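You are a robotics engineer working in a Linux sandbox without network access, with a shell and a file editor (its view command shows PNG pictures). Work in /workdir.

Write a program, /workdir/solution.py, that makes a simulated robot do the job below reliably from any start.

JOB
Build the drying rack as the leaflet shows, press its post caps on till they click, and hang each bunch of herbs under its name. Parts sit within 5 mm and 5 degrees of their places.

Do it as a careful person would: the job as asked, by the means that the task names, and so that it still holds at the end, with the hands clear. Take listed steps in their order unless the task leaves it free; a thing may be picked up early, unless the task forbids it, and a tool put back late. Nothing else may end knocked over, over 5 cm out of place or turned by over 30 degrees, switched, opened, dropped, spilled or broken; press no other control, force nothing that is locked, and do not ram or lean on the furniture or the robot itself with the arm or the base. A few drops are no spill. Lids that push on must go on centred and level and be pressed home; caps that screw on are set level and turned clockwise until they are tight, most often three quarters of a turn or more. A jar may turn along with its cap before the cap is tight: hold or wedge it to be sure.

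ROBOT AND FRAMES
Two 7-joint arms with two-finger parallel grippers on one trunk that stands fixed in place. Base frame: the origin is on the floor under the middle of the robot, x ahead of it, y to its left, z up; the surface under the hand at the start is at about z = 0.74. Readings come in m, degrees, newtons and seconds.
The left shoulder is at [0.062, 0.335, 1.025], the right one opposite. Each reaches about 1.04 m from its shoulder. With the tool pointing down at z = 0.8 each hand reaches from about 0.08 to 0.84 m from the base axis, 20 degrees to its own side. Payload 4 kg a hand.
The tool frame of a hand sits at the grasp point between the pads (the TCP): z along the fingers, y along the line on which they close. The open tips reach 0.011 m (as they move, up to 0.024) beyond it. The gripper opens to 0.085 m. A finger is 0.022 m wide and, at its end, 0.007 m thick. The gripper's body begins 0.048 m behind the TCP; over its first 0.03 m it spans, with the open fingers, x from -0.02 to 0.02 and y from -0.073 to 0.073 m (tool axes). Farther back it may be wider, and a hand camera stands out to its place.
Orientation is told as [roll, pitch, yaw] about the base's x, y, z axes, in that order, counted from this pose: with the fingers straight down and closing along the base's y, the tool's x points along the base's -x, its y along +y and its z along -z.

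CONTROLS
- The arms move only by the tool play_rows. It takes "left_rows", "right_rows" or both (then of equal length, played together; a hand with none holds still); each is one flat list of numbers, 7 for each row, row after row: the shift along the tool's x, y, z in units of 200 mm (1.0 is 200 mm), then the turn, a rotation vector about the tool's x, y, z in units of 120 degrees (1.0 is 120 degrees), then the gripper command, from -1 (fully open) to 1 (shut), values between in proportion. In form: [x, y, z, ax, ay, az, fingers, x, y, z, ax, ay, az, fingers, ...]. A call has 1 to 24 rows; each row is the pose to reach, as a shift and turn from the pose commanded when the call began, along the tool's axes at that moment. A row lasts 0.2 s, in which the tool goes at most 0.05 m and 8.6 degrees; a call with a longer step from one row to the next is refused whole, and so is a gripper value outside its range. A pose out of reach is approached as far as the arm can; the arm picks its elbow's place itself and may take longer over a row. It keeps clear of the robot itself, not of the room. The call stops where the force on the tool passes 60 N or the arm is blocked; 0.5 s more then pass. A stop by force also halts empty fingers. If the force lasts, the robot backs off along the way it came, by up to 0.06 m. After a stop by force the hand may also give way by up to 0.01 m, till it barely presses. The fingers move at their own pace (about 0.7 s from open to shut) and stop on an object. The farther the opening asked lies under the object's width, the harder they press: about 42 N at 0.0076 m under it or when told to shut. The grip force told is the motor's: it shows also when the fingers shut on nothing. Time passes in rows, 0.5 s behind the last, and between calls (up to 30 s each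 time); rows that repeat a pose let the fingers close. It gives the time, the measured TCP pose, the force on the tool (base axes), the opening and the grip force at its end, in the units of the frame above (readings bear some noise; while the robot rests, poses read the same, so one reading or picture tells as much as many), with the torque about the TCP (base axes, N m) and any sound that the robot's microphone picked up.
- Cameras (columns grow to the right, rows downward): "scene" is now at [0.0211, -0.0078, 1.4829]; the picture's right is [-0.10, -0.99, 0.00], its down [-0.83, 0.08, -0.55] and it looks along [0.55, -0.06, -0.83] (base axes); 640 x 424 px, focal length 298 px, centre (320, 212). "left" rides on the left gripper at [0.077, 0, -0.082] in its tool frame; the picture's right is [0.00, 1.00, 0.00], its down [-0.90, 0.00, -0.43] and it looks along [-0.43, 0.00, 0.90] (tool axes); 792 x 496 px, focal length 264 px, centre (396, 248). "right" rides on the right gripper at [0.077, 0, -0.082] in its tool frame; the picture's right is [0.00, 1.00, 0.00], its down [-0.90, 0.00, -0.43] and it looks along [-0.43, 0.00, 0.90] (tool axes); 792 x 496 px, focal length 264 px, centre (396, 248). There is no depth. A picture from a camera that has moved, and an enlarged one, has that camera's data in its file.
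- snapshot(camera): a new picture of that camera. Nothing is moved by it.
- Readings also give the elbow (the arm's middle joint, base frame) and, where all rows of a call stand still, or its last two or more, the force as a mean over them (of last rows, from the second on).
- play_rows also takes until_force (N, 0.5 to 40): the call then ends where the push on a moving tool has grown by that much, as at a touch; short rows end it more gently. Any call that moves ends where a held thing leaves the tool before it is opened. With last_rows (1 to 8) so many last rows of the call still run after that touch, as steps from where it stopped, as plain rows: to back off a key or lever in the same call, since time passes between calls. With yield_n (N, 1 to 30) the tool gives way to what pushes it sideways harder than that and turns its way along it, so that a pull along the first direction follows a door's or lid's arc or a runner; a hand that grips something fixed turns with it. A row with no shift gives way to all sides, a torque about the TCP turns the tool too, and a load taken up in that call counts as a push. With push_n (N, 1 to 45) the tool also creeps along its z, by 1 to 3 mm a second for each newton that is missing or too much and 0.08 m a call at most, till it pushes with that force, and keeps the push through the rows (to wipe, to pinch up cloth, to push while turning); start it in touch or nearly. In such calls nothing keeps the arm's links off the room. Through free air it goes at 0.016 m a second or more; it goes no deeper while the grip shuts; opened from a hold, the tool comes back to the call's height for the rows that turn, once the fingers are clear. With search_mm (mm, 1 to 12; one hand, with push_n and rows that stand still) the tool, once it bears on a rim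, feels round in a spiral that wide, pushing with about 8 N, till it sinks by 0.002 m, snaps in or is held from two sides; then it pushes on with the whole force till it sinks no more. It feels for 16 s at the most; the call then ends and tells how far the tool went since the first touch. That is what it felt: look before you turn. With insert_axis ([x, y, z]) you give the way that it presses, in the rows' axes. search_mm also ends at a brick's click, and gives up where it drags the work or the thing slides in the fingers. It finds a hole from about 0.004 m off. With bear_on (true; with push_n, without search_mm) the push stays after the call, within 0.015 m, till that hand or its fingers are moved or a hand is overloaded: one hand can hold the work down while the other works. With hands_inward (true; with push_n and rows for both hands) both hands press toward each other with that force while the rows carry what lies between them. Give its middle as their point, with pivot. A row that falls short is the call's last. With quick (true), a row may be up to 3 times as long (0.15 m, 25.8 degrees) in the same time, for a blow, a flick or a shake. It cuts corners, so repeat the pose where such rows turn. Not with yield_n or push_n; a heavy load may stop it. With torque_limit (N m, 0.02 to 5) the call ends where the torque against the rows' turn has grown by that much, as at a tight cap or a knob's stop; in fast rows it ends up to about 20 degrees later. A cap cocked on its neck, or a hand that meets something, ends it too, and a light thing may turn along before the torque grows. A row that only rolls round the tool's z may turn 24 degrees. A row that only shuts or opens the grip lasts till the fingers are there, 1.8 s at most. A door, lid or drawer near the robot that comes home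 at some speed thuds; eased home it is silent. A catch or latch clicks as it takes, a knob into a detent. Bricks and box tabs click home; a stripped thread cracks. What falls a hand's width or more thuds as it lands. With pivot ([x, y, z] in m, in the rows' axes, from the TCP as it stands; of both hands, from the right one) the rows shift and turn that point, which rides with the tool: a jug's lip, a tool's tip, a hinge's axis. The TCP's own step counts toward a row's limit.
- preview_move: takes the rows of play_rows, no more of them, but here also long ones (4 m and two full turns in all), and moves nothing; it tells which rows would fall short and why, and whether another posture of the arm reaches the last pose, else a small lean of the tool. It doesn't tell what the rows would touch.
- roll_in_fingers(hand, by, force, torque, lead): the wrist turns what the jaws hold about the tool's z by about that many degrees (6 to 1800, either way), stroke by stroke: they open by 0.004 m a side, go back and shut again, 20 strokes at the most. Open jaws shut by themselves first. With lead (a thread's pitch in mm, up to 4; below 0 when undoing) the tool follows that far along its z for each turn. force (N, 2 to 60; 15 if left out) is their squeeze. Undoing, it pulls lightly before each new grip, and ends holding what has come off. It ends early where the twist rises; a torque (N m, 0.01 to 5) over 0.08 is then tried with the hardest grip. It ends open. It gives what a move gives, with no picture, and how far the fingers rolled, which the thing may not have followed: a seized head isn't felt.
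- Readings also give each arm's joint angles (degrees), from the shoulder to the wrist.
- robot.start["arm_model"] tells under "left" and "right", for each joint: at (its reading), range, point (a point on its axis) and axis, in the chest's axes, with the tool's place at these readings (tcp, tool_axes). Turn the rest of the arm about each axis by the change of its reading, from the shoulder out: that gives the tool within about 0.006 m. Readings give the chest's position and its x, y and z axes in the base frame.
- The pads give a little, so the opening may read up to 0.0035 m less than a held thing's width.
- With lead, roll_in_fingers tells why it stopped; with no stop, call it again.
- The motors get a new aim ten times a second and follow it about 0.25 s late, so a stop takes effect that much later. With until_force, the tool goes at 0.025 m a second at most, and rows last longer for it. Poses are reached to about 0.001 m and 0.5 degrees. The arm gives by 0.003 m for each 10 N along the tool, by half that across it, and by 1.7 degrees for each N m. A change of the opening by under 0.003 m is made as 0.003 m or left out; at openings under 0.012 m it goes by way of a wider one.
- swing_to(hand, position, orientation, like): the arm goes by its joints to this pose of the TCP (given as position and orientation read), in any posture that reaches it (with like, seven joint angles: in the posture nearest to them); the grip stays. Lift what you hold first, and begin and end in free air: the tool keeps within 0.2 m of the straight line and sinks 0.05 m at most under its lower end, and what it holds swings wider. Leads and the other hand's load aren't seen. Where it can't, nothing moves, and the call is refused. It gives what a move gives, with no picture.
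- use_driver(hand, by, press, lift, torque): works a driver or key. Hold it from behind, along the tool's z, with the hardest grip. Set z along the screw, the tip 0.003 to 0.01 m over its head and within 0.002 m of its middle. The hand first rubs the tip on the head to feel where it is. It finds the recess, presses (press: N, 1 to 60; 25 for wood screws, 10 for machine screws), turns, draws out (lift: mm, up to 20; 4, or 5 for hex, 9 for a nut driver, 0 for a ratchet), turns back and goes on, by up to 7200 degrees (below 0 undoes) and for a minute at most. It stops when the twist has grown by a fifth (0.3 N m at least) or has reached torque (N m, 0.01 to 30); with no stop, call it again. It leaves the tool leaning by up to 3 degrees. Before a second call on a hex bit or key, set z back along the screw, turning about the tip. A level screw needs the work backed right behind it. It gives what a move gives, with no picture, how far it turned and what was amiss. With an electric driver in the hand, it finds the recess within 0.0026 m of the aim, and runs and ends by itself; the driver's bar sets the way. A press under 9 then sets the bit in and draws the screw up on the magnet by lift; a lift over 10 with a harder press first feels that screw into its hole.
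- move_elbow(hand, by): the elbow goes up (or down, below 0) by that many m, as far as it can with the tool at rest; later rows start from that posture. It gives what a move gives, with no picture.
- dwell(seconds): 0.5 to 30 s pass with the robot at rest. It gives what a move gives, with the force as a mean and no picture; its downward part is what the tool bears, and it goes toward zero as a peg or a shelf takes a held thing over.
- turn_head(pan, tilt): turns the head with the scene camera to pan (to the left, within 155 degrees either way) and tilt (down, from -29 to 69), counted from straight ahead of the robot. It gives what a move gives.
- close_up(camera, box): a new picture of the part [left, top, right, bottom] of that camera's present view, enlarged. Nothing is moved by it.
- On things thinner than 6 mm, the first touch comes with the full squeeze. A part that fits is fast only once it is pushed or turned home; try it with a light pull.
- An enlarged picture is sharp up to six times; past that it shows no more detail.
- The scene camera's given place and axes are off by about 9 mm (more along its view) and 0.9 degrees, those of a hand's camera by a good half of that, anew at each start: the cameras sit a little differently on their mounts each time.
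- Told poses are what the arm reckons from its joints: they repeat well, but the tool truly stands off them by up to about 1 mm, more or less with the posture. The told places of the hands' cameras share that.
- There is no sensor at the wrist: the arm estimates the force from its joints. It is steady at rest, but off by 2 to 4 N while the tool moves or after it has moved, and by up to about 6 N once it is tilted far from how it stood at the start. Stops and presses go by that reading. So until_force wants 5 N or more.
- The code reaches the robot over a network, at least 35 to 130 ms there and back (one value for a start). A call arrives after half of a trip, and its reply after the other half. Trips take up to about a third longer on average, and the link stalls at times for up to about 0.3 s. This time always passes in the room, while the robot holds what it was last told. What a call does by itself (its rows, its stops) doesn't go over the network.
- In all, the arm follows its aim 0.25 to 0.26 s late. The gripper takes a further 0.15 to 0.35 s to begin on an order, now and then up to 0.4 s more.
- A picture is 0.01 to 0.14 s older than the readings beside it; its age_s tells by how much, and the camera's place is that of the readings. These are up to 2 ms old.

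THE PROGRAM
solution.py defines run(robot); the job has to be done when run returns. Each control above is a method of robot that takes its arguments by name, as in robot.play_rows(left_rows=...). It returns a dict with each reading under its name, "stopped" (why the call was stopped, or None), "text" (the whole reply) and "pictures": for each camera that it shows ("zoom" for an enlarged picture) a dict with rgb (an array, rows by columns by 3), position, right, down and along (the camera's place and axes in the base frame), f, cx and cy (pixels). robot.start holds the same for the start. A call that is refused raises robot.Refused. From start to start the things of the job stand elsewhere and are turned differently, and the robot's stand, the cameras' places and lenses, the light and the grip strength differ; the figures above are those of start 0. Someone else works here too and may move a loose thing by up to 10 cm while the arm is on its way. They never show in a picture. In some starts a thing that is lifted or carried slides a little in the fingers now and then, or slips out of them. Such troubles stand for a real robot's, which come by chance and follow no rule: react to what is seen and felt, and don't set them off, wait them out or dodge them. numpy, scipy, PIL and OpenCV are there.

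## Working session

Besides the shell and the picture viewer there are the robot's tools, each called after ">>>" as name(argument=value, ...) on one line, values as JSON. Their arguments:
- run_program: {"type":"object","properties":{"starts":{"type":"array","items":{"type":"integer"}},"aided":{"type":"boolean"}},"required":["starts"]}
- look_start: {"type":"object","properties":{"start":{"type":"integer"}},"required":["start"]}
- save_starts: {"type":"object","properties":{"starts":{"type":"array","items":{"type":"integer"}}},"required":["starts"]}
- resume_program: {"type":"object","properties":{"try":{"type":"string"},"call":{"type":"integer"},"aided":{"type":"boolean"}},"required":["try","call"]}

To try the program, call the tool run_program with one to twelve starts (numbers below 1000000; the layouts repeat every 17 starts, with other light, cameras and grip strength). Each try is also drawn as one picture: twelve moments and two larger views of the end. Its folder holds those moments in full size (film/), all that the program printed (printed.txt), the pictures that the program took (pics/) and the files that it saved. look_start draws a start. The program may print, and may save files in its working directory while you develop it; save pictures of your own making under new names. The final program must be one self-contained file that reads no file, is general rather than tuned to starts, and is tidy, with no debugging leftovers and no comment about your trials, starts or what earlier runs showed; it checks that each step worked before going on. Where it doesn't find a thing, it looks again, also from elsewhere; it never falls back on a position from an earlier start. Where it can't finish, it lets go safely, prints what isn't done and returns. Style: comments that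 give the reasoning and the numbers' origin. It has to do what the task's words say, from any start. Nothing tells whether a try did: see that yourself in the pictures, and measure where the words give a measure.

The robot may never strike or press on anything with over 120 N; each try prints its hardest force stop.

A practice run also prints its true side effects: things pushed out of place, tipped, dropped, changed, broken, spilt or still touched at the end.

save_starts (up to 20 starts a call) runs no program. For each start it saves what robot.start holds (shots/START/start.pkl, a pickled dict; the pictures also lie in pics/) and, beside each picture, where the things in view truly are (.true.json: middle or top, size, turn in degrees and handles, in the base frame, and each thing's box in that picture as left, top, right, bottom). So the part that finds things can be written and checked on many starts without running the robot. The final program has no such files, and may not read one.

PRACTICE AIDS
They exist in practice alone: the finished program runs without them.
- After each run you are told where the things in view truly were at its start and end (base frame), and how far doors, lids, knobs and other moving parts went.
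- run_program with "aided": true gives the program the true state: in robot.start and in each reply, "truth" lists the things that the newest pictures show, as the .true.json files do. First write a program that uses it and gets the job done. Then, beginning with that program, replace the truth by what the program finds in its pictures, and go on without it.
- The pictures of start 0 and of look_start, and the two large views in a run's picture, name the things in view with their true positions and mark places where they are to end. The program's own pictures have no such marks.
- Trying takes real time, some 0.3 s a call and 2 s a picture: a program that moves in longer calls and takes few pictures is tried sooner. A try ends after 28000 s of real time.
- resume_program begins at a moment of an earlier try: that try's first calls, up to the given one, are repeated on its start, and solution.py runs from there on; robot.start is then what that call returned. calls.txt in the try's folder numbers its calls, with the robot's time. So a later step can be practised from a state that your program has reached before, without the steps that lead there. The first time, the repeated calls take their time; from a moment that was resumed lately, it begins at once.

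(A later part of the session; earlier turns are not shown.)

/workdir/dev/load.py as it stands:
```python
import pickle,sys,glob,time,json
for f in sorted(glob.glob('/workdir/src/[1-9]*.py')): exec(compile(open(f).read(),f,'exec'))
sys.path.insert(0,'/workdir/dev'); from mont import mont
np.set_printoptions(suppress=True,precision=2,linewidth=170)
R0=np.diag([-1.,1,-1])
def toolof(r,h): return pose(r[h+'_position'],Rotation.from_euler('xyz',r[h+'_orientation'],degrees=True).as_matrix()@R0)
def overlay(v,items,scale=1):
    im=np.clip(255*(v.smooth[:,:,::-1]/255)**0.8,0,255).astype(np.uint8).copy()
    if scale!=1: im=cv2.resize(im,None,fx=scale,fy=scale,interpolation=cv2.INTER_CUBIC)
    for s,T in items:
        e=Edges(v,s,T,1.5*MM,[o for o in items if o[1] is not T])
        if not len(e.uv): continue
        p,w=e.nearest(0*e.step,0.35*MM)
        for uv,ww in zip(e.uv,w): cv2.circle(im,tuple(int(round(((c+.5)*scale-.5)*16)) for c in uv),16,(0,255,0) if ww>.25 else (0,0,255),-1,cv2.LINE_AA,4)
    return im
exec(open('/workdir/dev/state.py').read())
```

```bash
cd /workdir && cat src/50_hand*; cat dev/replay.py dev/state.py dev/build.py
```

```text
# ---------------------------------------------------------------- the robot

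DOWN = turn(Y, 180)  # the tool at orientation [0, 0, 0]
OPEN = 0.085
# Where the cameras are told to ride on the tools: the mean of many readings, as one is 0.5 mm off.
RIDES = {name: shift(0.077, 0, z) @ turn(Y, -25.48) @ turn(Z, 90) for name, z in (("left", -0.0807), ("right", -0.0816))}


class Trouble(Exception):
    """A step did not go as planned."""


class NoWay(Trouble):
    """An arm can't get where it should."""


class Astray(Trouble):
    """The rack may no longer be where it stood."""


class Body:
    """The robot with its latest readings, and the last sound that it heard."""

    def __init__(self, robot):
        self.robot, self.reading, self.sound = robot, robot.start, ""
        self.hands = [Hand(self, "left"), Hand(self, "right")]
        self.scene = Camera(self, "scene")

    @property
    def clicked(self):
        return "snap" in self.sound or "click" in self.sound

    def call(self, control, **arguments):
        try:
            reply = getattr(self.robot, control)(**arguments)
        except self.robot.Refused as refusal:
            raise NoWay(f"{control} was refused ({refusal})") from refusal
        if "time" in reply:  # a picture comes without readings
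            self.reading, self.sound = reply, str(reply.get("heard") or self.sound)
            for hand in self.hands:
                hand.tool = hand.read_tool()
        return reply


class Camera:
    """A camera on a hand or on the head, with the correction of its told place."""

    def __init__(self, body, name, hand=None):
        self.body, self.name, self.hand = body, name, hand
        self.mount = np.eye(4)
        self.table = None  # the bare table's colour in this camera
        self.first = View(self, body.robot.start["pictures"][name])
        self.told = RIDES[name] if hand else self.first.T

    def carrier(self):
        return self.hand.tool if self.hand else np.eye(4)

    @property
    def on_tool(self):
        return self.told @ self.mount

    def place(self):
        return self.carrier() @ self.on_tool

    def correct(self, change, views):
        self.mount = self.mount @ change
        for view in views:
            if view.camera is self:
                view.T = view.T @ change

    def look(self, points=None):
        """A new view: the whole picture, or as enlarged as will still show the points."""
        whole, box = self.first.size, None
        if points is not None:
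            uv = np.clip(self.first.project(points, self.place())[0], 0, whole)
            size = whole * max((np.ptp(uv, axis=0) / whole).max() * 1.1, 1 / 6)  # sharp up to six times
            if size[0] < 0.8 * whole[0]:
                corner = np.clip((uv.min(0) + uv.max(0) - size) / 2, 0, whole - size)
                box = [int(v) for v in np.r_[corner, corner + size]]
        reply = self.body.call("close_up", camera=self.name, box=box) if box else self.body.call("snapshot", camera=self.name)
        picture = reply["pictures"]["zoom" if box else self.name]
        if self.hand:  # a picture tells the hand's pose more finely than a reading does
            self.hand.tool = camera_pose(picture) @ inv(self.told)
        else:
            self.told = camera_pose(picture)
        return View(self, picture, self.mount, self.blocked())

    def blocked(self):
        """A test for what the robot hides from this camera as it stands now."""
        balls = np.vstack([h.limbs(h.q)[0] if h is self.hand else h.balls(h.q, False)[0] for h in self.body.hands])
        if not self.hand:
            return lambda points, eye: behind(balls, points, eye)
        into, fingers = inv(self.hand.tool), finger_boxes(self.hand.width)
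        return lambda points, eye: behind(balls, points, eye) | hidden(fingers, apply(into, points), apply(into, eye))


class Hand:
    """One arm with its gripper. load is the part it holds, grip that part's pose in the tool
    frame, and gripped the opening that was read on it."""

    def __init__(self, body, name):
        self.body, self.name = body, name
        start = body.reading
        self.chain = Chain(start["arm_model"][name], pose(start["chest position"], np.array(start["chest axes"]).T))
        self.side = np.sign(self.chain.shoulder[1])
        self.opening, self.load, self.grip, self.gripped = OPEN, None, None, 0.0
        self.tool = self.read_tool()
        self.camera = Camera(body, name, self)
        # Its parking places beside the shoulder, near and far, and the room that it takes at the far one.
        self.parks = [shift(x, y * self.side, z) @ turn(Z, 180 + yaw * self.side) @ DOWN
                      for x, y, z, yaw in ((0.32, 0.52, 1.08, 45), (0.1, 0.72, 1.12, 80))]
        self.parked = Obstacles([], self.balls(self.chain.postures(self.parks[1])[0])[0])

    def read(self, what):
        return np.array(self.body.reading[f"{self.name}_{what}"])

    def read_tool(self):
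        R = Rotation.from_euler("xyz", self.read("orientation"), degrees=True).as_matrix()
        return pose(self.read("position"), R) @ DOWN

    @property
    def q(self):
        return self.read("joint angles")

    @property
    def width(self):
        return float(self.read("width"))

    @property
    def emptied(self):
        """Whether its load has slipped out, so that the fingers have closed further."""
        return self.load is not None and self.width < self.gripped - 3.5 * MM

    @property
    def other(self):
        return self.body.hands[self is self.body.hands[0]]

    def limbs(self, q):
        """Upper arm and forearm as balls, for each posture."""
        shoulder, elbow, wrist = self.chain.forward(q)[1][:, [1, 3, 5]].transpose(1, 0, 2)
        centres = [a + t * (b - a) for a, b, count in ((shoulder, elbow, 6), (elbow, wrist, 5))
                   for t in np.arange(1, count + 1) / count]
        return np.concatenate([np.stack(centres, axis=1), np.full((len(elbow), len(centres), 1), 0.062)], axis=2)

    def bulk(self, opening):
        """The gripper with what it holds, or else opened that far, as balls in the tool frame."""
        if not self.load:
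            return hand_balls(opening)
        return np.vstack([hand_balls(self.width), placed(self.load.kind.balls, self.grip)[0]])

    def balls(self, q, loaded=True):
        """The whole arm as balls, for each posture."""
        balls = self.bulk(max(self.width, self.opening)) if loaded else hand_balls(max(self.width, self.opening))
        return np.concatenate([self.limbs(q), placed(balls, self.chain.forward(q)[0])], axis=1)

    def move(self, control, **arguments):
        """Makes a call that moves this hand, and checks its load. Returns why it stopped, or None."""
        stopped = self.body.call(control, **arguments)["stopped"]
        if self.emptied:
            raise Trouble(f"the {self.load.kind.name} slipped out of the {self.name} hand")
        return stopped

    # ---- moves along a given way

    def play(self, poses, **options):
        """One call's rows through these poses of the TCP. Returns why it stopped, or None."""
        moves = [untwist(inv(self.tool) @ T) for T in poses]
        rows = [[*(x[:3] / 0.2), *(np.degrees(x[3:]) / 120), 1 - 2 * self.opening / OPEN] for x in moves]
        stopped = self.move("play_rows", **{f"{self.name}_rows": np.ravel(rows).tolist()}, **options)
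        # Readings scatter more than the arm does, so a short move is mostly taken on trust.
        miss = (poses[-1] - self.tool)[:3, 3]
        if not stopped and np.linalg.norm(miss) < 2.5 * MM:
            self.tool = pose(miss * max(0, 0.8 - np.linalg.norm(moves[-1][:3]) / 0.1)) @ self.tool
        return stopped

    def follow(self, poses, step=0.045, degrees=8.0):
        """Goes through poses in free air, by at most these steps a row. An arm that is held up
        without a stop still aims at the last row, so it is led back to before where it got."""
        for rows in paced([self.tool] + list(poses), step, degrees):
            way = [self.tool] + rows
            stopped = self.play(rows)
            if stopped or stride(self.tool, rows[-1], 0.01, 3) > 1:
                if not stopped:
                    got, self.tool = np.argmin([stride(self.tool, T, step, degrees) for T in way]), rows[-1]
                    self.play(way[max(0, got - 2):][::-1])
                raise Astray(f"the {self.name} arm was held up on its way")

    def go(self, T, step=0.025):
        self.follow([T], step, 6.0)

    def hone(self, T, points=np.zeros((1, 3)), tolerance=0.3 * MM):
        """Goes to T, and corrects until these points of the tool frame are where they belong. The
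        wrist has 0.6 degrees of play, so a smaller turn is made up for by a shift where that will do."""
        for _ in range(5):
            errors = apply(T, points) - apply(self.tool, points)
            if apart(self.tool, T)[1] > 0.7 or np.linalg.norm(errors[0] - errors[-1]) > 3 * tolerance:
                self.go(T, 0.01)
            elif np.linalg.norm(errors.mean(0)) > tolerance:
                self.go(pose(errors.mean(0)) @ self.tool, 0.01)

    def feel(self, move, force, step=1.5 * MM):
        """Creeps by move, or until the push grows by force. Tells whether it met something. A stop
        takes 0.25 s, so at 1.5 mm a row the arm (0.3 mm per N) presses some 6 N harder."""
        poses = straight([self.tool, pose(move) @ self.tool], step, 2)[1:]
        return any(self.play(poses[i:i + 24], until_force=force) for i in range(0, len(poses), 24))

    def press(self, way, most):
        """Presses along way, aiming 3 mm (3 to 9 N) further each time, till something clicks or the
        push has reached most, and goes back. Tells whether it clicked."""
        unloaded, self.body.sound = self.read("wrist_force"), ""
        for aim in np.arange(3, 46, 3) * MM:
            self.play([pose(3 * MM * way) @ self.tool])
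            note("pressing", (unloaded - self.read("wrist_force")) @ way, self.body.sound)  # dev
            if self.body.clicked or (unloaded - self.read("wrist_force")) @ way > most:
                break
        self.play([pose(-share * aim * way) @ self.tool for share in (0.25, 0.5, 0.75, 1, 1)])
        return self.body.clicked

    def grope(self, way):
        """Presses along way and feels round in a spiral till the load sinks in."""
        self.play([self.tool], push_n=10, search_mm=4, insert_axis=(way @ self.tool[:3, :3]).tolist())

    def fingers(self, opening):
        """Opens or shuts the fingers; a single row lasts till they are there."""
        self.opening = float(np.clip(opening, 0, OPEN))
        self.play([self.tool])

    def let_go(self):
        """Opens the fingers by 5 mm a side and draws the hand back along them."""
        part, self.load = self.load, None
        part.T = self.tool @ self.grip
        self.fingers(self.gripped + 0.01)
        self.go(self.tool @ shift(z=-0.07), 0.015)

    # ---- moves by a way of its own

    def ways(self, poses, obstacles):
        """Postures at the first pose from which straight moves reach the others, with their strains."""
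        q = self.chain.postures(poses[0])[:10] if self.chain.stretch(poses) < 1 else []
        return self.usable(q, poses, obstacles) if len(q) else (np.zeros((0, 7)), np.zeros(0))

    def ease(self, poses, obstacles):
        """What it costs the arm to get to the first pose and on to the others; infinite if it can't."""
        goals, strains = self.ways(poses, obstacles)
        return np.min(strains + np.linalg.norm(goals - self.q, axis=1) / 150, initial=np.inf)

    def usable(self, q, poses, obstacles):
        steps, strain = self.chain.trace(q, straight(poses))
        clear = obstacles.gap(self.limbs(steps.reshape(-1, 7))).reshape(len(steps), -1).min(0) > 0.005
        clear &= self.other.parked.gap(self.balls(steps[0], False)) > 0.025
        strain = strain + (steps[0, :, 5] < 0)  # to bend the wrist the other way takes a swing
        good = clear & np.isfinite(strain)
        return np.atleast_2d(q)[good], strain[good]

    def route(self, goal, obstacles, margin):
        """Postures that lead clear of the obstacles to the goal when joined by even turns of the
        joints, or None. They are picked from postures above both ends and nearer the robot."""
        ends = np.array([self.q, goal])
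        mixed = ends[0] + np.array([0, 0, 0.3, 0.5, 0.7, 1, 1])[:, None] * (ends[1] - ends[0])
        seeds, targets = [], []
        for q, T in zip(mixed[1:-1], self.chain.forward(mixed[1:-1])[0]):
            for back, out, up in itertools.product((0, 0.1, 0.2), (0, 0.15), (0, 0.07, 0.15, 0.25, 0.35)):
                seeds.append(q)
                targets.append(shift(-back, out * self.side, up) @ T)
        vias, arrived = self.chain.solve(np.array(targets), seeds)
        gaps = obstacles.gap(self.balls(ends))
        vias = vias[arrived & np.isfinite(self.chain.strain(vias)) & (obstacles.gap(self.balls(vias)) > 0.03)]
        nodes = np.vstack([ends, vias])
        places = self.chain.forward(nodes)[0][:, :3, 3]
        lengths = cdist(nodes, nodes) + 200 * cdist(places, places) + 15  # degrees; a corner costs 15
        checked = set()
        for _ in range(150):
            before = dijkstra(lengths, indices=0, return_predecessors=True)[1]
            chain = [1]
            while before[chain[-1]] >= 0:
                chain.append(before[chain[-1]])
            if chain[-1] != 0:
                return None
            for a, b in zip(chain, chain[1:]):
                if (a, b) not in checked:
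                    path = joint_path(nodes[[a, b]])
                    # The margin all along, but no more near an end than that end has itself.
                    near = cdist(self.chain.forward(path)[0][:, :3, 3], places[:2])
                    if (obstacles.gap(self.balls(path)) < np.minimum(margin, (gaps - 2 * MM + near / 4).min(1))).any():
                        lengths[a, b] = lengths[b, a] = np.inf
                        break
                    checked.add((a, b))
            else:
                return nodes[chain[::-1]]
        return None

    def travel(self, poses, obstacles):
        """Goes round the obstacles to the first pose, in a posture fit for straight moves to the others."""
        goals, strains = self.ways(poses, obstacles)
        order = np.argsort(strains + np.linalg.norm(goals - self.q, axis=1) / 150)[:2]
        for margin in (0.025, 0.012):
            routes = [nodes for nodes in (self.route(goals[i], obstacles, margin) for i in order) if nodes is not None]
            if routes:
                break
        else:
            raise NoWay(f"the {self.name} arm finds no way")
        for nodes in routes:
            tools = list(self.chain.forward(joint_path(nodes))[0][1:-1]) + poses[:1]
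            # Rows leave the elbow to the arm; they will do if it then arrives as fit as planned.
            steps, strain = self.chain.trace(self.q, tools)
            then = self.usable(steps[-1], poses, obstacles)[1]
            clear = obstacles.gap(self.limbs(steps[:, 0])).min() > 0.005
            if np.isfinite(strain[0]) and clear and len(then) and then[0] < strains[order[0]] + 0.8:
                note("rows", self.name, len(nodes), "to", steps[-1, 0], "strain", then[0], strains[order[0]])  # dev
                return self.follow(tools)
        note("swing", self.name, len(routes[0]), self.q, "to", routes[0][-1], strains[order[0]])  # dev
        for q in routes[0][1:]:
            self.swing(q)
        self.go(poses[0])

    def swing(self, goal):
        """Turns the joints evenly to a posture, by up to 70 degrees at a time and by less where
        that is refused. It doesn't stop with the wrist straight, where a pose leaves the posture open."""
        stops = [q for q in joint_path(np.array([self.q, goal]), 10)[1:-1] if abs(q[5]) > 12] + [goal]
        count = len(stops)
        while stops:
            count = min(count, max(1, sum(np.abs(q - self.q).max() <= 70 for q in stops)))
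            T = self.chain.forward(stops[count - 1])[0][0] @ DOWN
            angles = Rotation.from_matrix(T[:3, :3]).as_euler("xyz", degrees=True)
            try:
                stopped = self.move("swing_to", hand=self.name, position=T[:3, 3].tolist(), orientation=angles.tolist(),
                                    like=stops[count - 1].tolist())
            except NoWay:
                if count == 1:
                    raise
                count //= 2
                continue
            # The rest of the route is clear only from the posture that was planned.
            if stopped or np.abs(self.q - stops[count - 1]).max() > 25:
                raise Astray(f"the {self.name} arm did not swing to where it should")
            stops, count = stops[count:], len(stops)


def joint_path(nodes, step=4):
    """Postures at most step degrees apart along even turns from node to node."""
    parts = [np.linspace(a, b, int(np.abs(b - a).max() / step) + 2)[1:] for a, b in zip(nodes, nodes[1:])]
    return np.vstack([nodes[:1]] + parts)


exec(open('/workdir/dev/load.py').read())
import os
def note(*a): print(*[round(float(x),2) if isinstance(x,(float,np.floating)) else x for x in a],flush=True)
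class End(Exception): pass
def load_run(d):
    start,L=pickle.load(open(d+'/log.pkl','rb'))
    for k,p in start['pictures'].items(): p['rgb']=cv2.imread(f'{d}/pics/000_{k}.png')[:,:,::-1]
    files=[f for f in sorted(glob.glob(d+'/pics/*.png'),key=lambda f:(int(f.split('/')[-1].split('_')[0]),f)) if '/000_' not in f]; i=0
    for n,kw,r in L:
        for p in r.get('pictures',{}).values(): p['file']=files[i]; i+=1
    return start,L
class Replay:
    class Refused(Exception): pass
    def __init__(s,d): s.start,s.L=load_run(d); s.i=0
    def __getattr__(s,name):
        def f(**kw):
            if s.i>=len(s.L): raise End('log ends')
            n,k,r=s.L[s.i]; s.i+=1
            if n!=name: raise End(f'call {s.i}: {name} but log has {n}')
            if 'refused' in r: raise s.Refused(r['refused'])
            r=dict(r); r['pictures']={a:dict(p,rgb=cv2.imread(p['file'])[:,:,::-1]) for a,p in r['pictures'].items()}
            return r
        return f
def all_views(d):
    """every picture of a run as a View, with the body's state at that moment"""
    R=Replay(d); body=Body(R); out=[]
    for n,kw,r in R.L:
        if 'refused' in r: R.i+=1; continue
        if n in('snapshot','close_up'):
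            cam=body.scene if kw['camera']=='scene' else body.hands[kw['camera']=='right'].camera
            rep=body.call(n); p=list(rep['pictures'].values())[0]
            if cam.hand: cam.hand.tool=camera_pose(p)@inv(cam.told)
            v=View(cam,p,np.eye(4),cam.blocked()); v.tool=cam.hand.tool if cam.hand else None; v.width=cam.hand.width if cam.hand else None; v.call=R.i; out.append(v)
        else: body.call(n)
    return body,out
def pictures_of(d):
    """call number -> picture (with rgb), also for resumed runs"""
    start,L=pickle.load(open(d+'/log.pkl','rb'))
    files=sorted(glob.glob(d+'/pics/*.png'),key=lambda f:(int(f.split('/')[-1].split('_')[0]),f)); n=sum(len(r.get('pictures',{})) for _,_,r in L); files=files[len(files)-n:]
    base=min(int(f.split('_')[-1][:-4]) for f in glob.glob(d+'/state_*.pkl')) if not os.path.exists(d+'/pics/000_scene.png') else 0
    pics={}; i=0
    for k,(n,kw,r) in enumerate(L):
        for p in r.get('pictures',{}).values():
            p['file']=files[i]; p['camera']=kw.get('camera'); pics[k+base+1]=p; i+=1
    return pics
def view_of(b,p):
    p['rgb']=cv2.imread(p['file'])[:,:,::-1]
    cam=b.body.scene if p['camera']=='scene' else b.hands[p['camera']=='right'].camera
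    v=View(cam,p,cam.mount); v.tool=camera_pose(p)@inv(cam.told); return v
import pickle as _pk, io as _io, types as _ty, os as _os
def _get(name): return globals()[name]
def _none(): return None
class _P(_pk.Pickler):
    def persistent_id(s,o):
        if isinstance(o,Kind): return ('g',o.name.upper())
        if isinstance(o,type) and globals().get(o.__name__) is o and o.__module__==Kind.__module__: return ('g',o.__name__)
        if isinstance(o,_ty.FunctionType) and o.__module__==Kind.__module__: return ('n',)
        if type(o).__name__ in('_Proxy','Replay'): return ('r',)
class _U(_pk.Unpickler):
    def persistent_load(s,p): return globals()[p[1]] if p[0]=='g' else s.robot if p[0]=='r' else None
def dump_state(b,f):
    for c in [b.body.scene]+[h.camera for h in b.hands]: c.first.smooth=None
    b.body.reading={k:v for k,v in b.body.reading.items() if k!='pictures'}
    _P(open(f,'wb')).dump(b)
def load_state(f,robot=None):
    u=_U(open(f,'rb')); u.robot=robot; b=u.load()
    new=leaflet()
    if not hasattr(b,'rack'): b.rack=Rack(b.bench); del b.seats
    b.body.sound=''; vars(b).setdefault('surveyed',True); vars(b).setdefault('roomy',None); vars(b).setdefault('sited',True)
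    for p in b.bench.parts:
        if p.seat: p.seat=[s for s in new if s.name==p.seat.name][0]
        for k,v in vars(Part(p.kind,p.T)).items(): vars(p).setdefault(k,v)
    for o,fresh in ((b.bench,Bench(b.body)),(b.rack,Rack(b.bench))):
        for k,v in vars(fresh).items(): vars(o).setdefault(k,v)
    b.rack.seats=new
    for h in b.hands:
        if not hasattr(h,'parks'):
            h.parks=[shift(x,y*h.side,z)@turn(Z,180+yaw*h.side)@DOWN for x,y,z,yaw in ((0.32,0.52,1.08,45),(0.1,0.72,1.12,80))]
            h.parked=Obstacles([],np.concatenate([h.limbs(h.chain.postures(h.parks[1])[0])],axis=1)[0])
    return b
"""build.py clean | dev [stop=N] [resume=runs/X/state_N.pkl] [extra.py]"""
import sys,glob,re,os
src=''.join(open(f).read() for f in sorted(glob.glob('/workdir/src/[0-9]*.py')))
if sys.argv[1]=='clean':
    src=''.join(l for l in src.splitlines(True) if not l.rstrip().endswith('# dev')).rstrip()+'\n'
    assert 'note(' not in src and 'checkpoint' not in src
else:
    cfg={}
    for f in sys.argv[2:]:
        if f.startswith('stop='): cfg['stop']=int(f[5:])
        elif f.startswith('troubles='): cfg['troubles']=int(f[9:])
        elif f.startswith('resume='): cfg['resume']=os.path.abspath(f[7:]); assert os.path.exists(cfg['resume'])
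        else: src+='\n\n'+open(f).read()
    src+=f'\n\n_CFG={cfg}\n'+open('/workdir/dev/state.py').read()+open('/workdir/dev/tail.py').read()
compile(src,'solution.py','exec')
open('/workdir/solution.py','w').write(src); print(len(src.splitlines()),'lines')
```

```bash
cd /workdir && python3 dev/build.py dev troubles=8 && ls runs/025_start63/state_* && (timeout 550 python3 dev/t_sim.py runs/025_start63/state_32.pkl > /tmp/a1.txt 2>&1 & timeout 550 python3 dev/t_sim.py dev/s12.pkl > /tmp/a2.txt 2>&1; wait; cat /tmp/a1.txt /tmp/a2.txt)
```

```text
2653 lines
runs/025_start63/state_0.pkl
runs/025_start63/state_32.pkl
== runs/025_start63/state_32.pkl OK 48 s
   path 21 [0.59 0.08] -97.91 ['rail']
   path 22 [0.59 0.09] -97.91 []
   aside rail 6 4.84 [0.74 0.11 0.75]
   aside key 1 3.11 [ 0.51 -0.29  0.75]
   aside cap 12 5.27 [0.51 0.56 0.75]
   aside bunch 14 5.41 [ 0.7  -0.25  0.75]
   aside bunch 2 4.62 [ 0.69 -0.13  0.75]
== dev/s12.pkl CRASH Traceback (most recent call last):
  File "/workdir/dev/t_sim.py", line 58, in <module>
    try: B.work(); B.stand_down(); res='OK'
         ~~~~~~^^
  File "/workdir/src/80_build.py", line 291, in work
    self.advance()
    ~~~~~~~~~~~~^^
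  File "/workdir/src/80_build.py", line 248, in advance
    self.place_base()
    ~~~~~~~~~~~~~~~^^
  File "/workdir/src/80_build.py", line 62, in place_base
    self.clear_away(min(in_way + held, key=lambda p: p.kind is RAIL), path[-1], binary_dilation(swept, iterations=3))
    ~~~~~~~~~~~~~~~^^^^^^^^^^^^^^^^^^^^^^^^^^^^^^^^^^^^^^^^^^^^^^^^^^^^^^^^^^^^^^^^^^^^^^^^^^^^^^^^^^^^^^^^^^^^^^^^^^
  File "/workdir/src/80_build.py", line 74, in clear_away
    return self.set_aside(part, site, swept)
           ~~~~~~~~~~~~~~^^^^^^^^^^^^^^^^^^^
  File "/workdir/src/80_build.py", line 14, in set_aside
    self.lay_aside(part, self.rack.ways_in(seats[0], site), self.rack.seats.index(seats[-1]), keep_off)
    ~~~~~~~~~~~~~~^^^^^^^^^^^^^^^^^^^^^^^^^^^^^^^^^^^^^^^^^^^^^^^^^^^^^^^^^^^^^^^^^^^^^^^^^^^^^^^^^^^^^
  File "/workdir/src/70_handling.py", line 251, in lay_aside
    if not holder and not self.within_reach(part):
                          ~~~~~~~~~~~~~~~~~^^^^^^
  File "/workdir/src/70_handling.py", line 167, in within_reach
    return bool(self.grasps(part, part.T, self.hands, among=self.bench.obstacles([part, *without], also=also), enough=1))
                                                            ~~~~~~~~~~~~~~~~~~~~^^^^^^^^^^^^^^^^^^^^^^^^^^^^^
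  File "/workdir/src/60_bench.py", line 57, in obstacles
    things = [(p.kind.bulk, p.T) for p in self.resting(without)] + [(TRUNK, np.eye(4))] + self.furniture
             ~~~~~~~~~~~~~~~~~~~~~~~~~~~~~~~~~~~~~~~~~~~~~~~~~~~~~~~~~~~~~~~~~~~~~~~~~~~^~~~~~~~~~~~~~~~
ValueError: setting an array element with a sequence. The requested array has an inhomogeneous shape after 2 dimensions. The detected shape was (18, 2) + inhomogeneous part.
 0 s
   path 19 [0.62 0.06] -92.86 ['rail', 'post', 'bunch', 'bunch']
```

```bash
cd /workdir && for d in runs/01[89]* runs/02[035]*; do s=${d##*start}; echo "$d layout $((s%17)) $(ls $d | grep state_ | sed 's/state_//;s/.pkl//' | sort -n | head -4 | tr '\n' ' ')"; done; cat dev/tail.py; cat dev/load.py
```

```text
runs/018_start1 layout 1 0 30 53 62 
runs/018_start2 layout 2 0 54 
runs/018_start3 layout 3 0 38 47 56 
runs/018_start4 layout 4 0 44 69 74 
runs/019_start1 layout 1 0 30 54 63 
runs/019_start2 layout 2 0 65 72 96 
runs/019_start3 layout 3 0 64 71 94 
runs/019_start4 layout 4 0 74 100 112 
runs/020_start22 layout 5 0 64 71 95 
runs/020_start24 layout 7 0 28 77 84 
runs/020_start26 layout 9 0 58 81 93 
runs/020_start27 layout 10 0 64 71 106 
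runs/020_start28 layout 11 0 59 81 92 
runs/020_start29 layout 12 0 114 123 149 
runs/020_start32 layout 15 0 62 69 94 
runs/020_start33 layout 16 0 15 
runs/023_start34 layout 0 0 59 81 94 
runs/023_start36 layout 2 0 51 76 83 
runs/023_start39 layout 5 0 49 57 64 
runs/023_start40 layout 6 0 29 61 72 
runs/023_start42 layout 8 0 28 51 65 
runs/023_start47 layout 13 0 48 55 82 
runs/023_start48 layout 14 0 48 59 67 
runs/023_start50 layout 16 0 47 54 78 
runs/025_start39 layout 5 0 
runs/025_start48 layout 14 0 48 56 83 
runs/025_start52 layout 1 0 29 62 71 
runs/025_start54 layout 3 0 29 
runs/025_start55 layout 4 0 55 77 88 
runs/025_start58 layout 7 0 51 58 86 
runs/025_start60 layout 9 0 44 66 77 
runs/025_start61 layout 10 0 49 56 79 
runs/025_start62 layout 11 0 59 87 98 
runs/025_start63 layout 12 0 32 
runs/025_start66 layout 15 0 
runs/025_start67 layout 16 0 
import time as _tm, traceback as _tb, json as _js
np.set_printoptions(suppress=True,precision=2,linewidth=200)
_L=[]; _S={'t':0,'pics':0,'base':0}; _F=open('notes.txt','w')
def note(*a):
    print(f'[{len(_L)+_S["base"]} {_S["t"]:.0f}s]',*[round(float(x),2) if isinstance(x,(float,np.floating)) else x for x in a],file=_F,flush=True)
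    if a[0]=='TROUBLE':
        _S['troubles']=_S.get('troubles',0)+1
        if _S['troubles']>_CFG.get('troubles',5): raise _Stop()
class _Stop(Exception): pass
def checkpoint(b):
    n=len(_L)+_S['base']; dump_state(b,f'state_{n}.pkl'); note('CHECKPOINT',len(b.rack.built()))
    if _CFG.get('stop') is not None and len(b.rack.built())>=_CFG['stop'] and b.bench.reserved: raise _Stop()
def _light(r):
    r=dict(r); r['pictures']={k:{a:b for a,b in p.items() if a!='rgb'} for k,p in r.get('pictures',{}).items()}; return r
class _Proxy:
    def __init__(s,robot): s._r=robot; s.start=robot.start; s.Refused=robot.Refused
    def __getattr__(s,name):
        def f(**kw):
            try: r=getattr(s._r,name)(**kw)
            except s.Refused as e:
                _L.append((name,kw,dict(refused=str(e)))); note('REFUSED',e); raise
            _S['t']=r.get('time',_S['t']); _S['pics']+=bool(r.get('pictures'))
            _L.append((name,kw,_light(r)))
            odd=[l for l in r.get('text','').split('\n') if not l.startswith(('left_','right_','time','chest','head pan','left joints','right joints','taken','stopped in row','stops so far')) and 'cx and cy' not in l] if 'time' in r else []
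            if r.get('stopped') and 'as much as was asked' not in str(r['stopped']): odd.append(str(r['stopped']))
            if odd: note('REPLY',' | '.join(odd)[:300])
            return r
        return f
_run=run
def run(robot):
    t0=_tm.time(); c0=_tm.process_time(); P=_Proxy(robot)
    try:
        if _CFG.get('resume'):
            b=load_state(_CFG['resume'],P); _S['base']=int(_CFG['resume'].split('_')[-1][:-4]); b.work(); b.stand_down()
        else: _run(P)
    except _Stop: pass
    except Exception: print(_tb.format_exc()[-150:]); note(_tb.format_exc())
    finally:
        _pk.dump((_light(robot.start),_L),open('log.pkl','wb'))
        print('real',round(_tm.time()-t0),'cpu',round(_tm.process_time()-c0),'calls',len(_L),_S)
def _overlay(v,items,others=()):
    im=np.clip(255*(v.smooth[:,:,::-1]/255)**0.8,0,255).astype(np.uint8).copy()
    for s,T,keep in items:
        e=Edges(v,s,T,1.5*MM,[o[:2] for o in items if o[1] is not T]+list(others),keep)
        if not len(e.uv): continue
        p,w=e.nearest(0*e.step,0.35*MM)
        for uv,ww in zip(e.uv,w): cv2.circle(im,tuple(int(round(c*16)) for c in uv),16,(0,255,0) if ww>.25 else (0,0,255),-1,cv2.LINE_AA,4)
    return im
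def show(views,guesses,others=(),watcher=None,eye=None):
    t=_tm.process_time(); ims=[]
    for v in views:
        v=copy.copy(v)
        if v.camera is watcher: v.T=v.T@eye.T
        ims.append(_overlay(v,[(g.shape,g.T,g.keep) for g in guesses],others))
    cv2.imwrite(f'fit_{len(_L)+_S["base"]:04d}.jpg',np.hstack(ims),[cv2.IMWRITE_JPEG_QUALITY,88])
import pickle,sys,glob,time,json
for f in sorted(glob.glob('/workdir/src/[1-9]*.py')): exec(compile(open(f).read(),f,'exec'))
sys.path.insert(0,'/workdir/dev'); from mont import mont
np.set_printoptions(suppress=True,precision=2,linewidth=170)
R0=np.diag([-1.,1,-1])
def toolof(r,h): return pose(r[h+'_position'],Rotation.from_euler('xyz',r[h+'_orientation'],degrees=True).as_matrix()@R0)
def overlay(v,items,scale=1):
    im=np.clip(255*(v.smooth[:,:,::-1]/255)**0.8,0,255).astype(np.uint8).copy()
    if scale!=1: im=cv2.resize(im,None,fx=scale,fy=scale,interpolation=cv2.INTER_CUBIC)
    for s,T in items:
        e=Edges(v,s,T,1.5*MM,[o for o in items if o[1] is not T])
        if not len(e.uv): continue
        p,w=e.nearest(0*e.step,0.35*MM)
        for uv,ww in zip(e.uv,w): cv2.circle(im,tuple(int(round(((c+.5)*scale-.5)*16)) for c in uv),16,(0,255,0) if ww>.25 else (0,0,255),-1,cv2.LINE_AA,4)
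    return im
exec(open('/workdir/dev/state.py').read())
```

```bash
cd /workdir && cat > dev/states.txt <<'E'
runs/023_start34/state_59.pkl
runs/025_start52/state_29.pkl
runs/023_start36/state_51.pkl
runs/025_start54/state_29.pkl
runs/025_start55/state_55.pkl
runs/023_start39/state_49.pkl
runs/023_start40/state_29.pkl
runs/025_start58/state_51.pkl
runs/023_start42/state_28.pkl
runs/025_start60/state_44.pkl
runs/025_start61/state_49.pkl
runs/025_start62/state_59.pkl
runs/025_start63/state_32.pkl
runs/023_start47/state_48.pkl
runs/025_start48/state_48.pkl
runs/020_start32/state_62.pkl
runs/023_start50/state_47.pkl
E
export OMP_NUM_THREADS=1 OPENBLAS_NUM_THREADS=1; cat dev/states.txt | xargs -P2 -I{} sh -c 'timeout 900 python3 dev/t_sim.py {} 2>&1' > /tmp/sim0.txt; cat /tmp/sim0.txt | cut -c1-200
```

```text
== runs/025_start52/state_29.pkl OK 27 s
   
== runs/023_start36/state_51.pkl CRASH Traceback (most recent call last):
  File "/workdir/dev/t_sim.py", line 58, in <module>
    try: B.work(); B.stand_down(); res='OK'
         ~~~~~~^^
  File "/workdir/src/80_build.py", line 291, in work
    self.advance()
    ~~~~~~~~~~~~^^
  File "/workdir/src/80_build.py", line 243, in advance
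    self.recover()
    ~~~~~~~~~~~~^^
  File "/workdir/src/70_handling.py", line 119, in recover
    bench.search(views[-3:], tumbled=True)
    ~~~~~~~~~~~~^^^^^^^^^^^^^^^^^^^^^^^^^^
  File "/workdir/src/60_bench.py", line 118, in search
    things = self.things(views)
  File "/workdir/src/60_bench.py", line 110, in things
    things = colours(views, self.plan.points(self.level + 0.01), standing, "things").reshape(self.plan.shape)
             ~~~~~~~^^^^^^^^^^^^^^^^^^^^^^^^^^^^^^^^^^^^^^^^^^^^^^^^^^^^^^^^^^^^^^^^
  File "/workdir/src/35_find.py", line 34, in colours
    tones(view)
    ~~~~~^^^^^^
  File "/workdir/src/35_find.py", line 12, in tones
    r, g, b = np.log(view.smooth + 14).transpose(2, 0, 1)
                     ^^^^^^^^^^^
AttributeError: 'Camera' object has no attribute 'smooth'
 0 s
   
== runs/025_start54/state_29.pkl CRASH Traceback (most recent call last):
  File "/workdir/dev/t_sim.py", line 58, in <module>
    try: B.work(); B.stand_down(); res='OK'
         ~~~~~~^^
  File "/workdir/src/80_build.py", line 291, in work
    self.advance()
    ~~~~~~~~~~~~^^
  File "/workdir/src/80_build.py", line 243, in advance
    self.recover()
    ~~~~~~~~~~~~^^
  File "/workdir/src/70_handling.py", line 119, in recover
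    bench.search(views[-3:], tumbled=True)
    ~~~~~~~~~~~~^^^^^^^^^^^^^^^^^^^^^^^^^^
  File "/workdir/src/60_bench.py", line 118, in search
    things = self.things(views)
  File "/workdir/src/60_bench.py", line 110, in things
    things = colours(views, self.plan.points(self.level + 0.01), standing, "things").reshape(self.plan.shape)
             ~~~~~~~^^^^^^^^^^^^^^^^^^^^^^^^^^^^^^^^^^^^^^^^^^^^^^^^^^^^^^^^^^^^^^^^
  File "/workdir/src/35_find.py", line 34, in colours
    tones(view)
    ~~~~~^^^^^^
  File "/workdir/src/35_find.py", line 12, in tones
    r, g, b = np.log(view.smooth + 14).transpose(2, 0, 1)
                     ^^^^^^^^^^^
AttributeError: 'Camera' object has no attribute 'smooth'
 0 s
   
== runs/023_start34/state_59.pkl OK 31 s
   aside bunch 4 4.51 [ 0.49 -0.33  0.75]
== runs/023_start39/state_49.pkl OK 35 s
   aside rail 58 4.36 [0.59 0.54 0.75]
== runs/025_start55/state_55.pkl OK 43 s
   aside bunch 16 5.52 [ 0.51 -0.31  0.75]
   aside bunch 16 4.91 [ 0.42 -0.38  0.75]
== runs/023_start40/state_29.pkl OK 31 s
   aside key 1 3.52 [ 0.49 -0.52  0.74]
     (strained) right [ 27.19  46.49  39.51  91.56 -23.93  75.12  22.87]
== runs/025_start58/state_51.pkl OK 30 s
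   aside rail 10 5.14 [0.65 0.5  0.75]
   aside key 1 3.32 [ 0.5  -0.52  0.75]
== runs/023_start42/state_28.pkl OK 26 s
   aside key 2 4.48 [ 0.49 -0.41  0.75]
== runs/025_start60/state_44.pkl OK 23 s
   aside key 3 4.52 [ 0.49 -0.41  0.75]
== runs/025_start62/state_59.pkl OK 22 s
   
== runs/025_start61/state_49.pkl OK 28 s
   aside rail 2 2.62 [ 0.47 -0.07  0.75]
     (strained) right [-42.5   32.84 -27.01 125.47 128.82   7.35  69.71]
     (strained) right [ 22.2   47.19  36.13  87.84 -20.64  75.67  24.32]
== runs/023_start47/state_48.pkl OK 34 s
   aside rail 1 3.71 [0.52 0.06 0.75]
   aside key 3 4.64 [ 0.5  -0.45  0.75]
   aside key 19 5.73 [ 0.56 -0.2   0.75]
== runs/025_start63/state_32.pkl OK 45 s
   path 21 [0.59 0.08] -97.91 ['rail']
   path 22 [0.59 0.09] -97.91 []
   aside rail 6 4.84 [0.74 0.11 0.75]
   aside key 1 3.11 [ 0.51 -0.29  0.75]
   aside cap 12 5.27 [0.51 0.56 0.75]
   aside bunch 14 5.41 [ 0.7  -0.25  0.75]
   aside bunch 2 4.62 [ 0.69 -0.13  0.75]
== runs/025_start48/state_48.pkl OK 31 s
   aside rail 7 3.22 [0.49 0.49 0.75]
== runs/020_start32/state_62.pkl OK 30 s
   aside rail 1 2.17 [0.44 0.07 0.75]
   aside key 12 3.45 [ 0.53 -0.15  0.75]
   aside key 1 3.94 [ 0.5  -0.47  0.75]
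== runs/023_start50/state_47.pkl OK 38 s
   aside rail 5 4.79 [ 0.5  -0.02  0.75]
   aside key 1 3.77 [ 0.51 -0.53  0.74]
   aside key 1 4.07 [ 0.51 -0.58  0.74]
   TROUBLE the right arm finds no way
```

```bash
cd /workdir && sed -i 's#runs/023_start36/state_51.pkl#runs/023_start36/state_76.pkl#; s#runs/025_start54/state_29.pkl#runs/019_start3/state_64.pkl#' dev/states.txt
export OMP_NUM_THREADS=1 OPENBLAS_NUM_THREADS=1; i=0; for s in $(cat dev/states.txt); do i=$((i+1)); echo "$s $i 2"; echo "$s $((i+100)) 1"; echo "$s $((i+200)) 3"; done | xargs -P2 -L1 timeout 900 python3 dev/t_sim.py > /tmp/sim1.txt 2>&1; grep -c OK /tmp/sim1.txt
```

```text
Still running in the background as job /tmp/bash_jobs.1000/51971dca6a71 (pid 8288).
```

```bash
cd /workdir && grep -c " OK " /tmp/sim1.txt; grep "^==" /tmp/sim1.txt | grep -v " OK " | cut -c1-200; awk '/^==/{p=($0!~/ OK /)} p' /tmp/sim1.txt | cut -c1-200 | head -120; grep -c TROUBLE /tmp/sim1.txt; grep TROUBLE /tmp/sim1.txt | sort | uniq -c
```

```text
48
== runs/023_start36/state_76.pkl 203 3 FAIL  at the upper right key 29 s
== runs/023_start39/state_49.pkl 206 3 FAIL  at the bunch for peg 5 21 s
== runs/025_start63/state_32.pkl 13 2 FAIL  at the bunch for peg 1 46 s
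== runs/023_start36/state_76.pkl 203 3 FAIL  at the upper right key 29 s
   moved base [0.63 0.04 0.76] by 0.07,-0.02
   moved key [ 0.75 -0.46  0.75] by 0.07,0.00
   moved bunch [ 0.63 -0.22  0.75] by 0.08,0.03
   path 7 [0.65 0.  ] -95.64 ['post']
   aside post 1 2.71 [0.45 0.06 0.75]
   path 7 [0.65 0.  ] -95.64 []
   aside rail 3 4.47 [0.45 0.05 0.75]
   TROUBLE no hand can get at the upper right key
   TROUBLE no hand can get at the upper right key
   TROUBLE no hand can get at the upper right key
   TROUBLE no hand can get at the upper right key
   TROUBLE no hand can get at the upper right key
   TROUBLE no hand can get at the upper right key
   TROUBLE no hand can get at the upper right key
   TROUBLE no hand can get at the upper right key
== runs/023_start39/state_49.pkl 206 3 FAIL  at the bunch for peg 5 21 s
   moved bunch [ 0.73 -0.17  0.75] by 0.04,0.07
   moved bunch [ 0.54 -0.32  0.75] by -0.03,0.05
   moved key [ 0.59 -0.45  0.74] by -0.09,-0.01
   aside rail 49 4.36 [0.59 0.54 0.75]
   TROUBLE no hand can get at the bunch for peg 5
   TROUBLE no hand can get at the bunch for peg 5
   TROUBLE no hand can get at the bunch for peg 5
   TROUBLE no hand can get at the bunch for peg 5
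   TROUBLE no hand can get at the bunch for peg 5
   TROUBLE no hand can get at the bunch for peg 5
   TROUBLE no hand can get at the bunch for peg 5
   TROUBLE no hand can get at the bunch for peg 5
== runs/025_start63/state_32.pkl 13 2 FAIL  at the bunch for peg 1 46 s
   moved key [ 0.57 -0.41  0.75] by -0.04,-0.03
   moved bunch [ 0.74 -0.18  0.75] by -0.01,-0.10
   path 21 [0.59 0.08] -97.91 ['rail']
   path 22 [0.59 0.09] -97.91 []
   aside rail 6 4.84 [0.74 0.11 0.75]
   aside key 1 3.11 [ 0.51 -0.29  0.75]
   aside cap 12 5.27 [0.51 0.56 0.75]
   TROUBLE no hand can get at the bunch for peg 1
   TROUBLE no hand can get at the bunch for peg 1
   TROUBLE no hand can get at the bunch for peg 1
   TROUBLE no hand can get at the bunch for peg 1
   TROUBLE no hand can get at the bunch for peg 1
   TROUBLE no hand can get at the bunch for peg 1
   TROUBLE no hand can get at the bunch for peg 1
   TROUBLE no hand can get at the bunch for peg 1
30
      8    TROUBLE no hand can get at the bunch for peg 1
      8    TROUBLE no hand can get at the bunch for peg 5
      9    TROUBLE no hand can get at the upper right key
      5    TROUBLE the right arm finds no way
```

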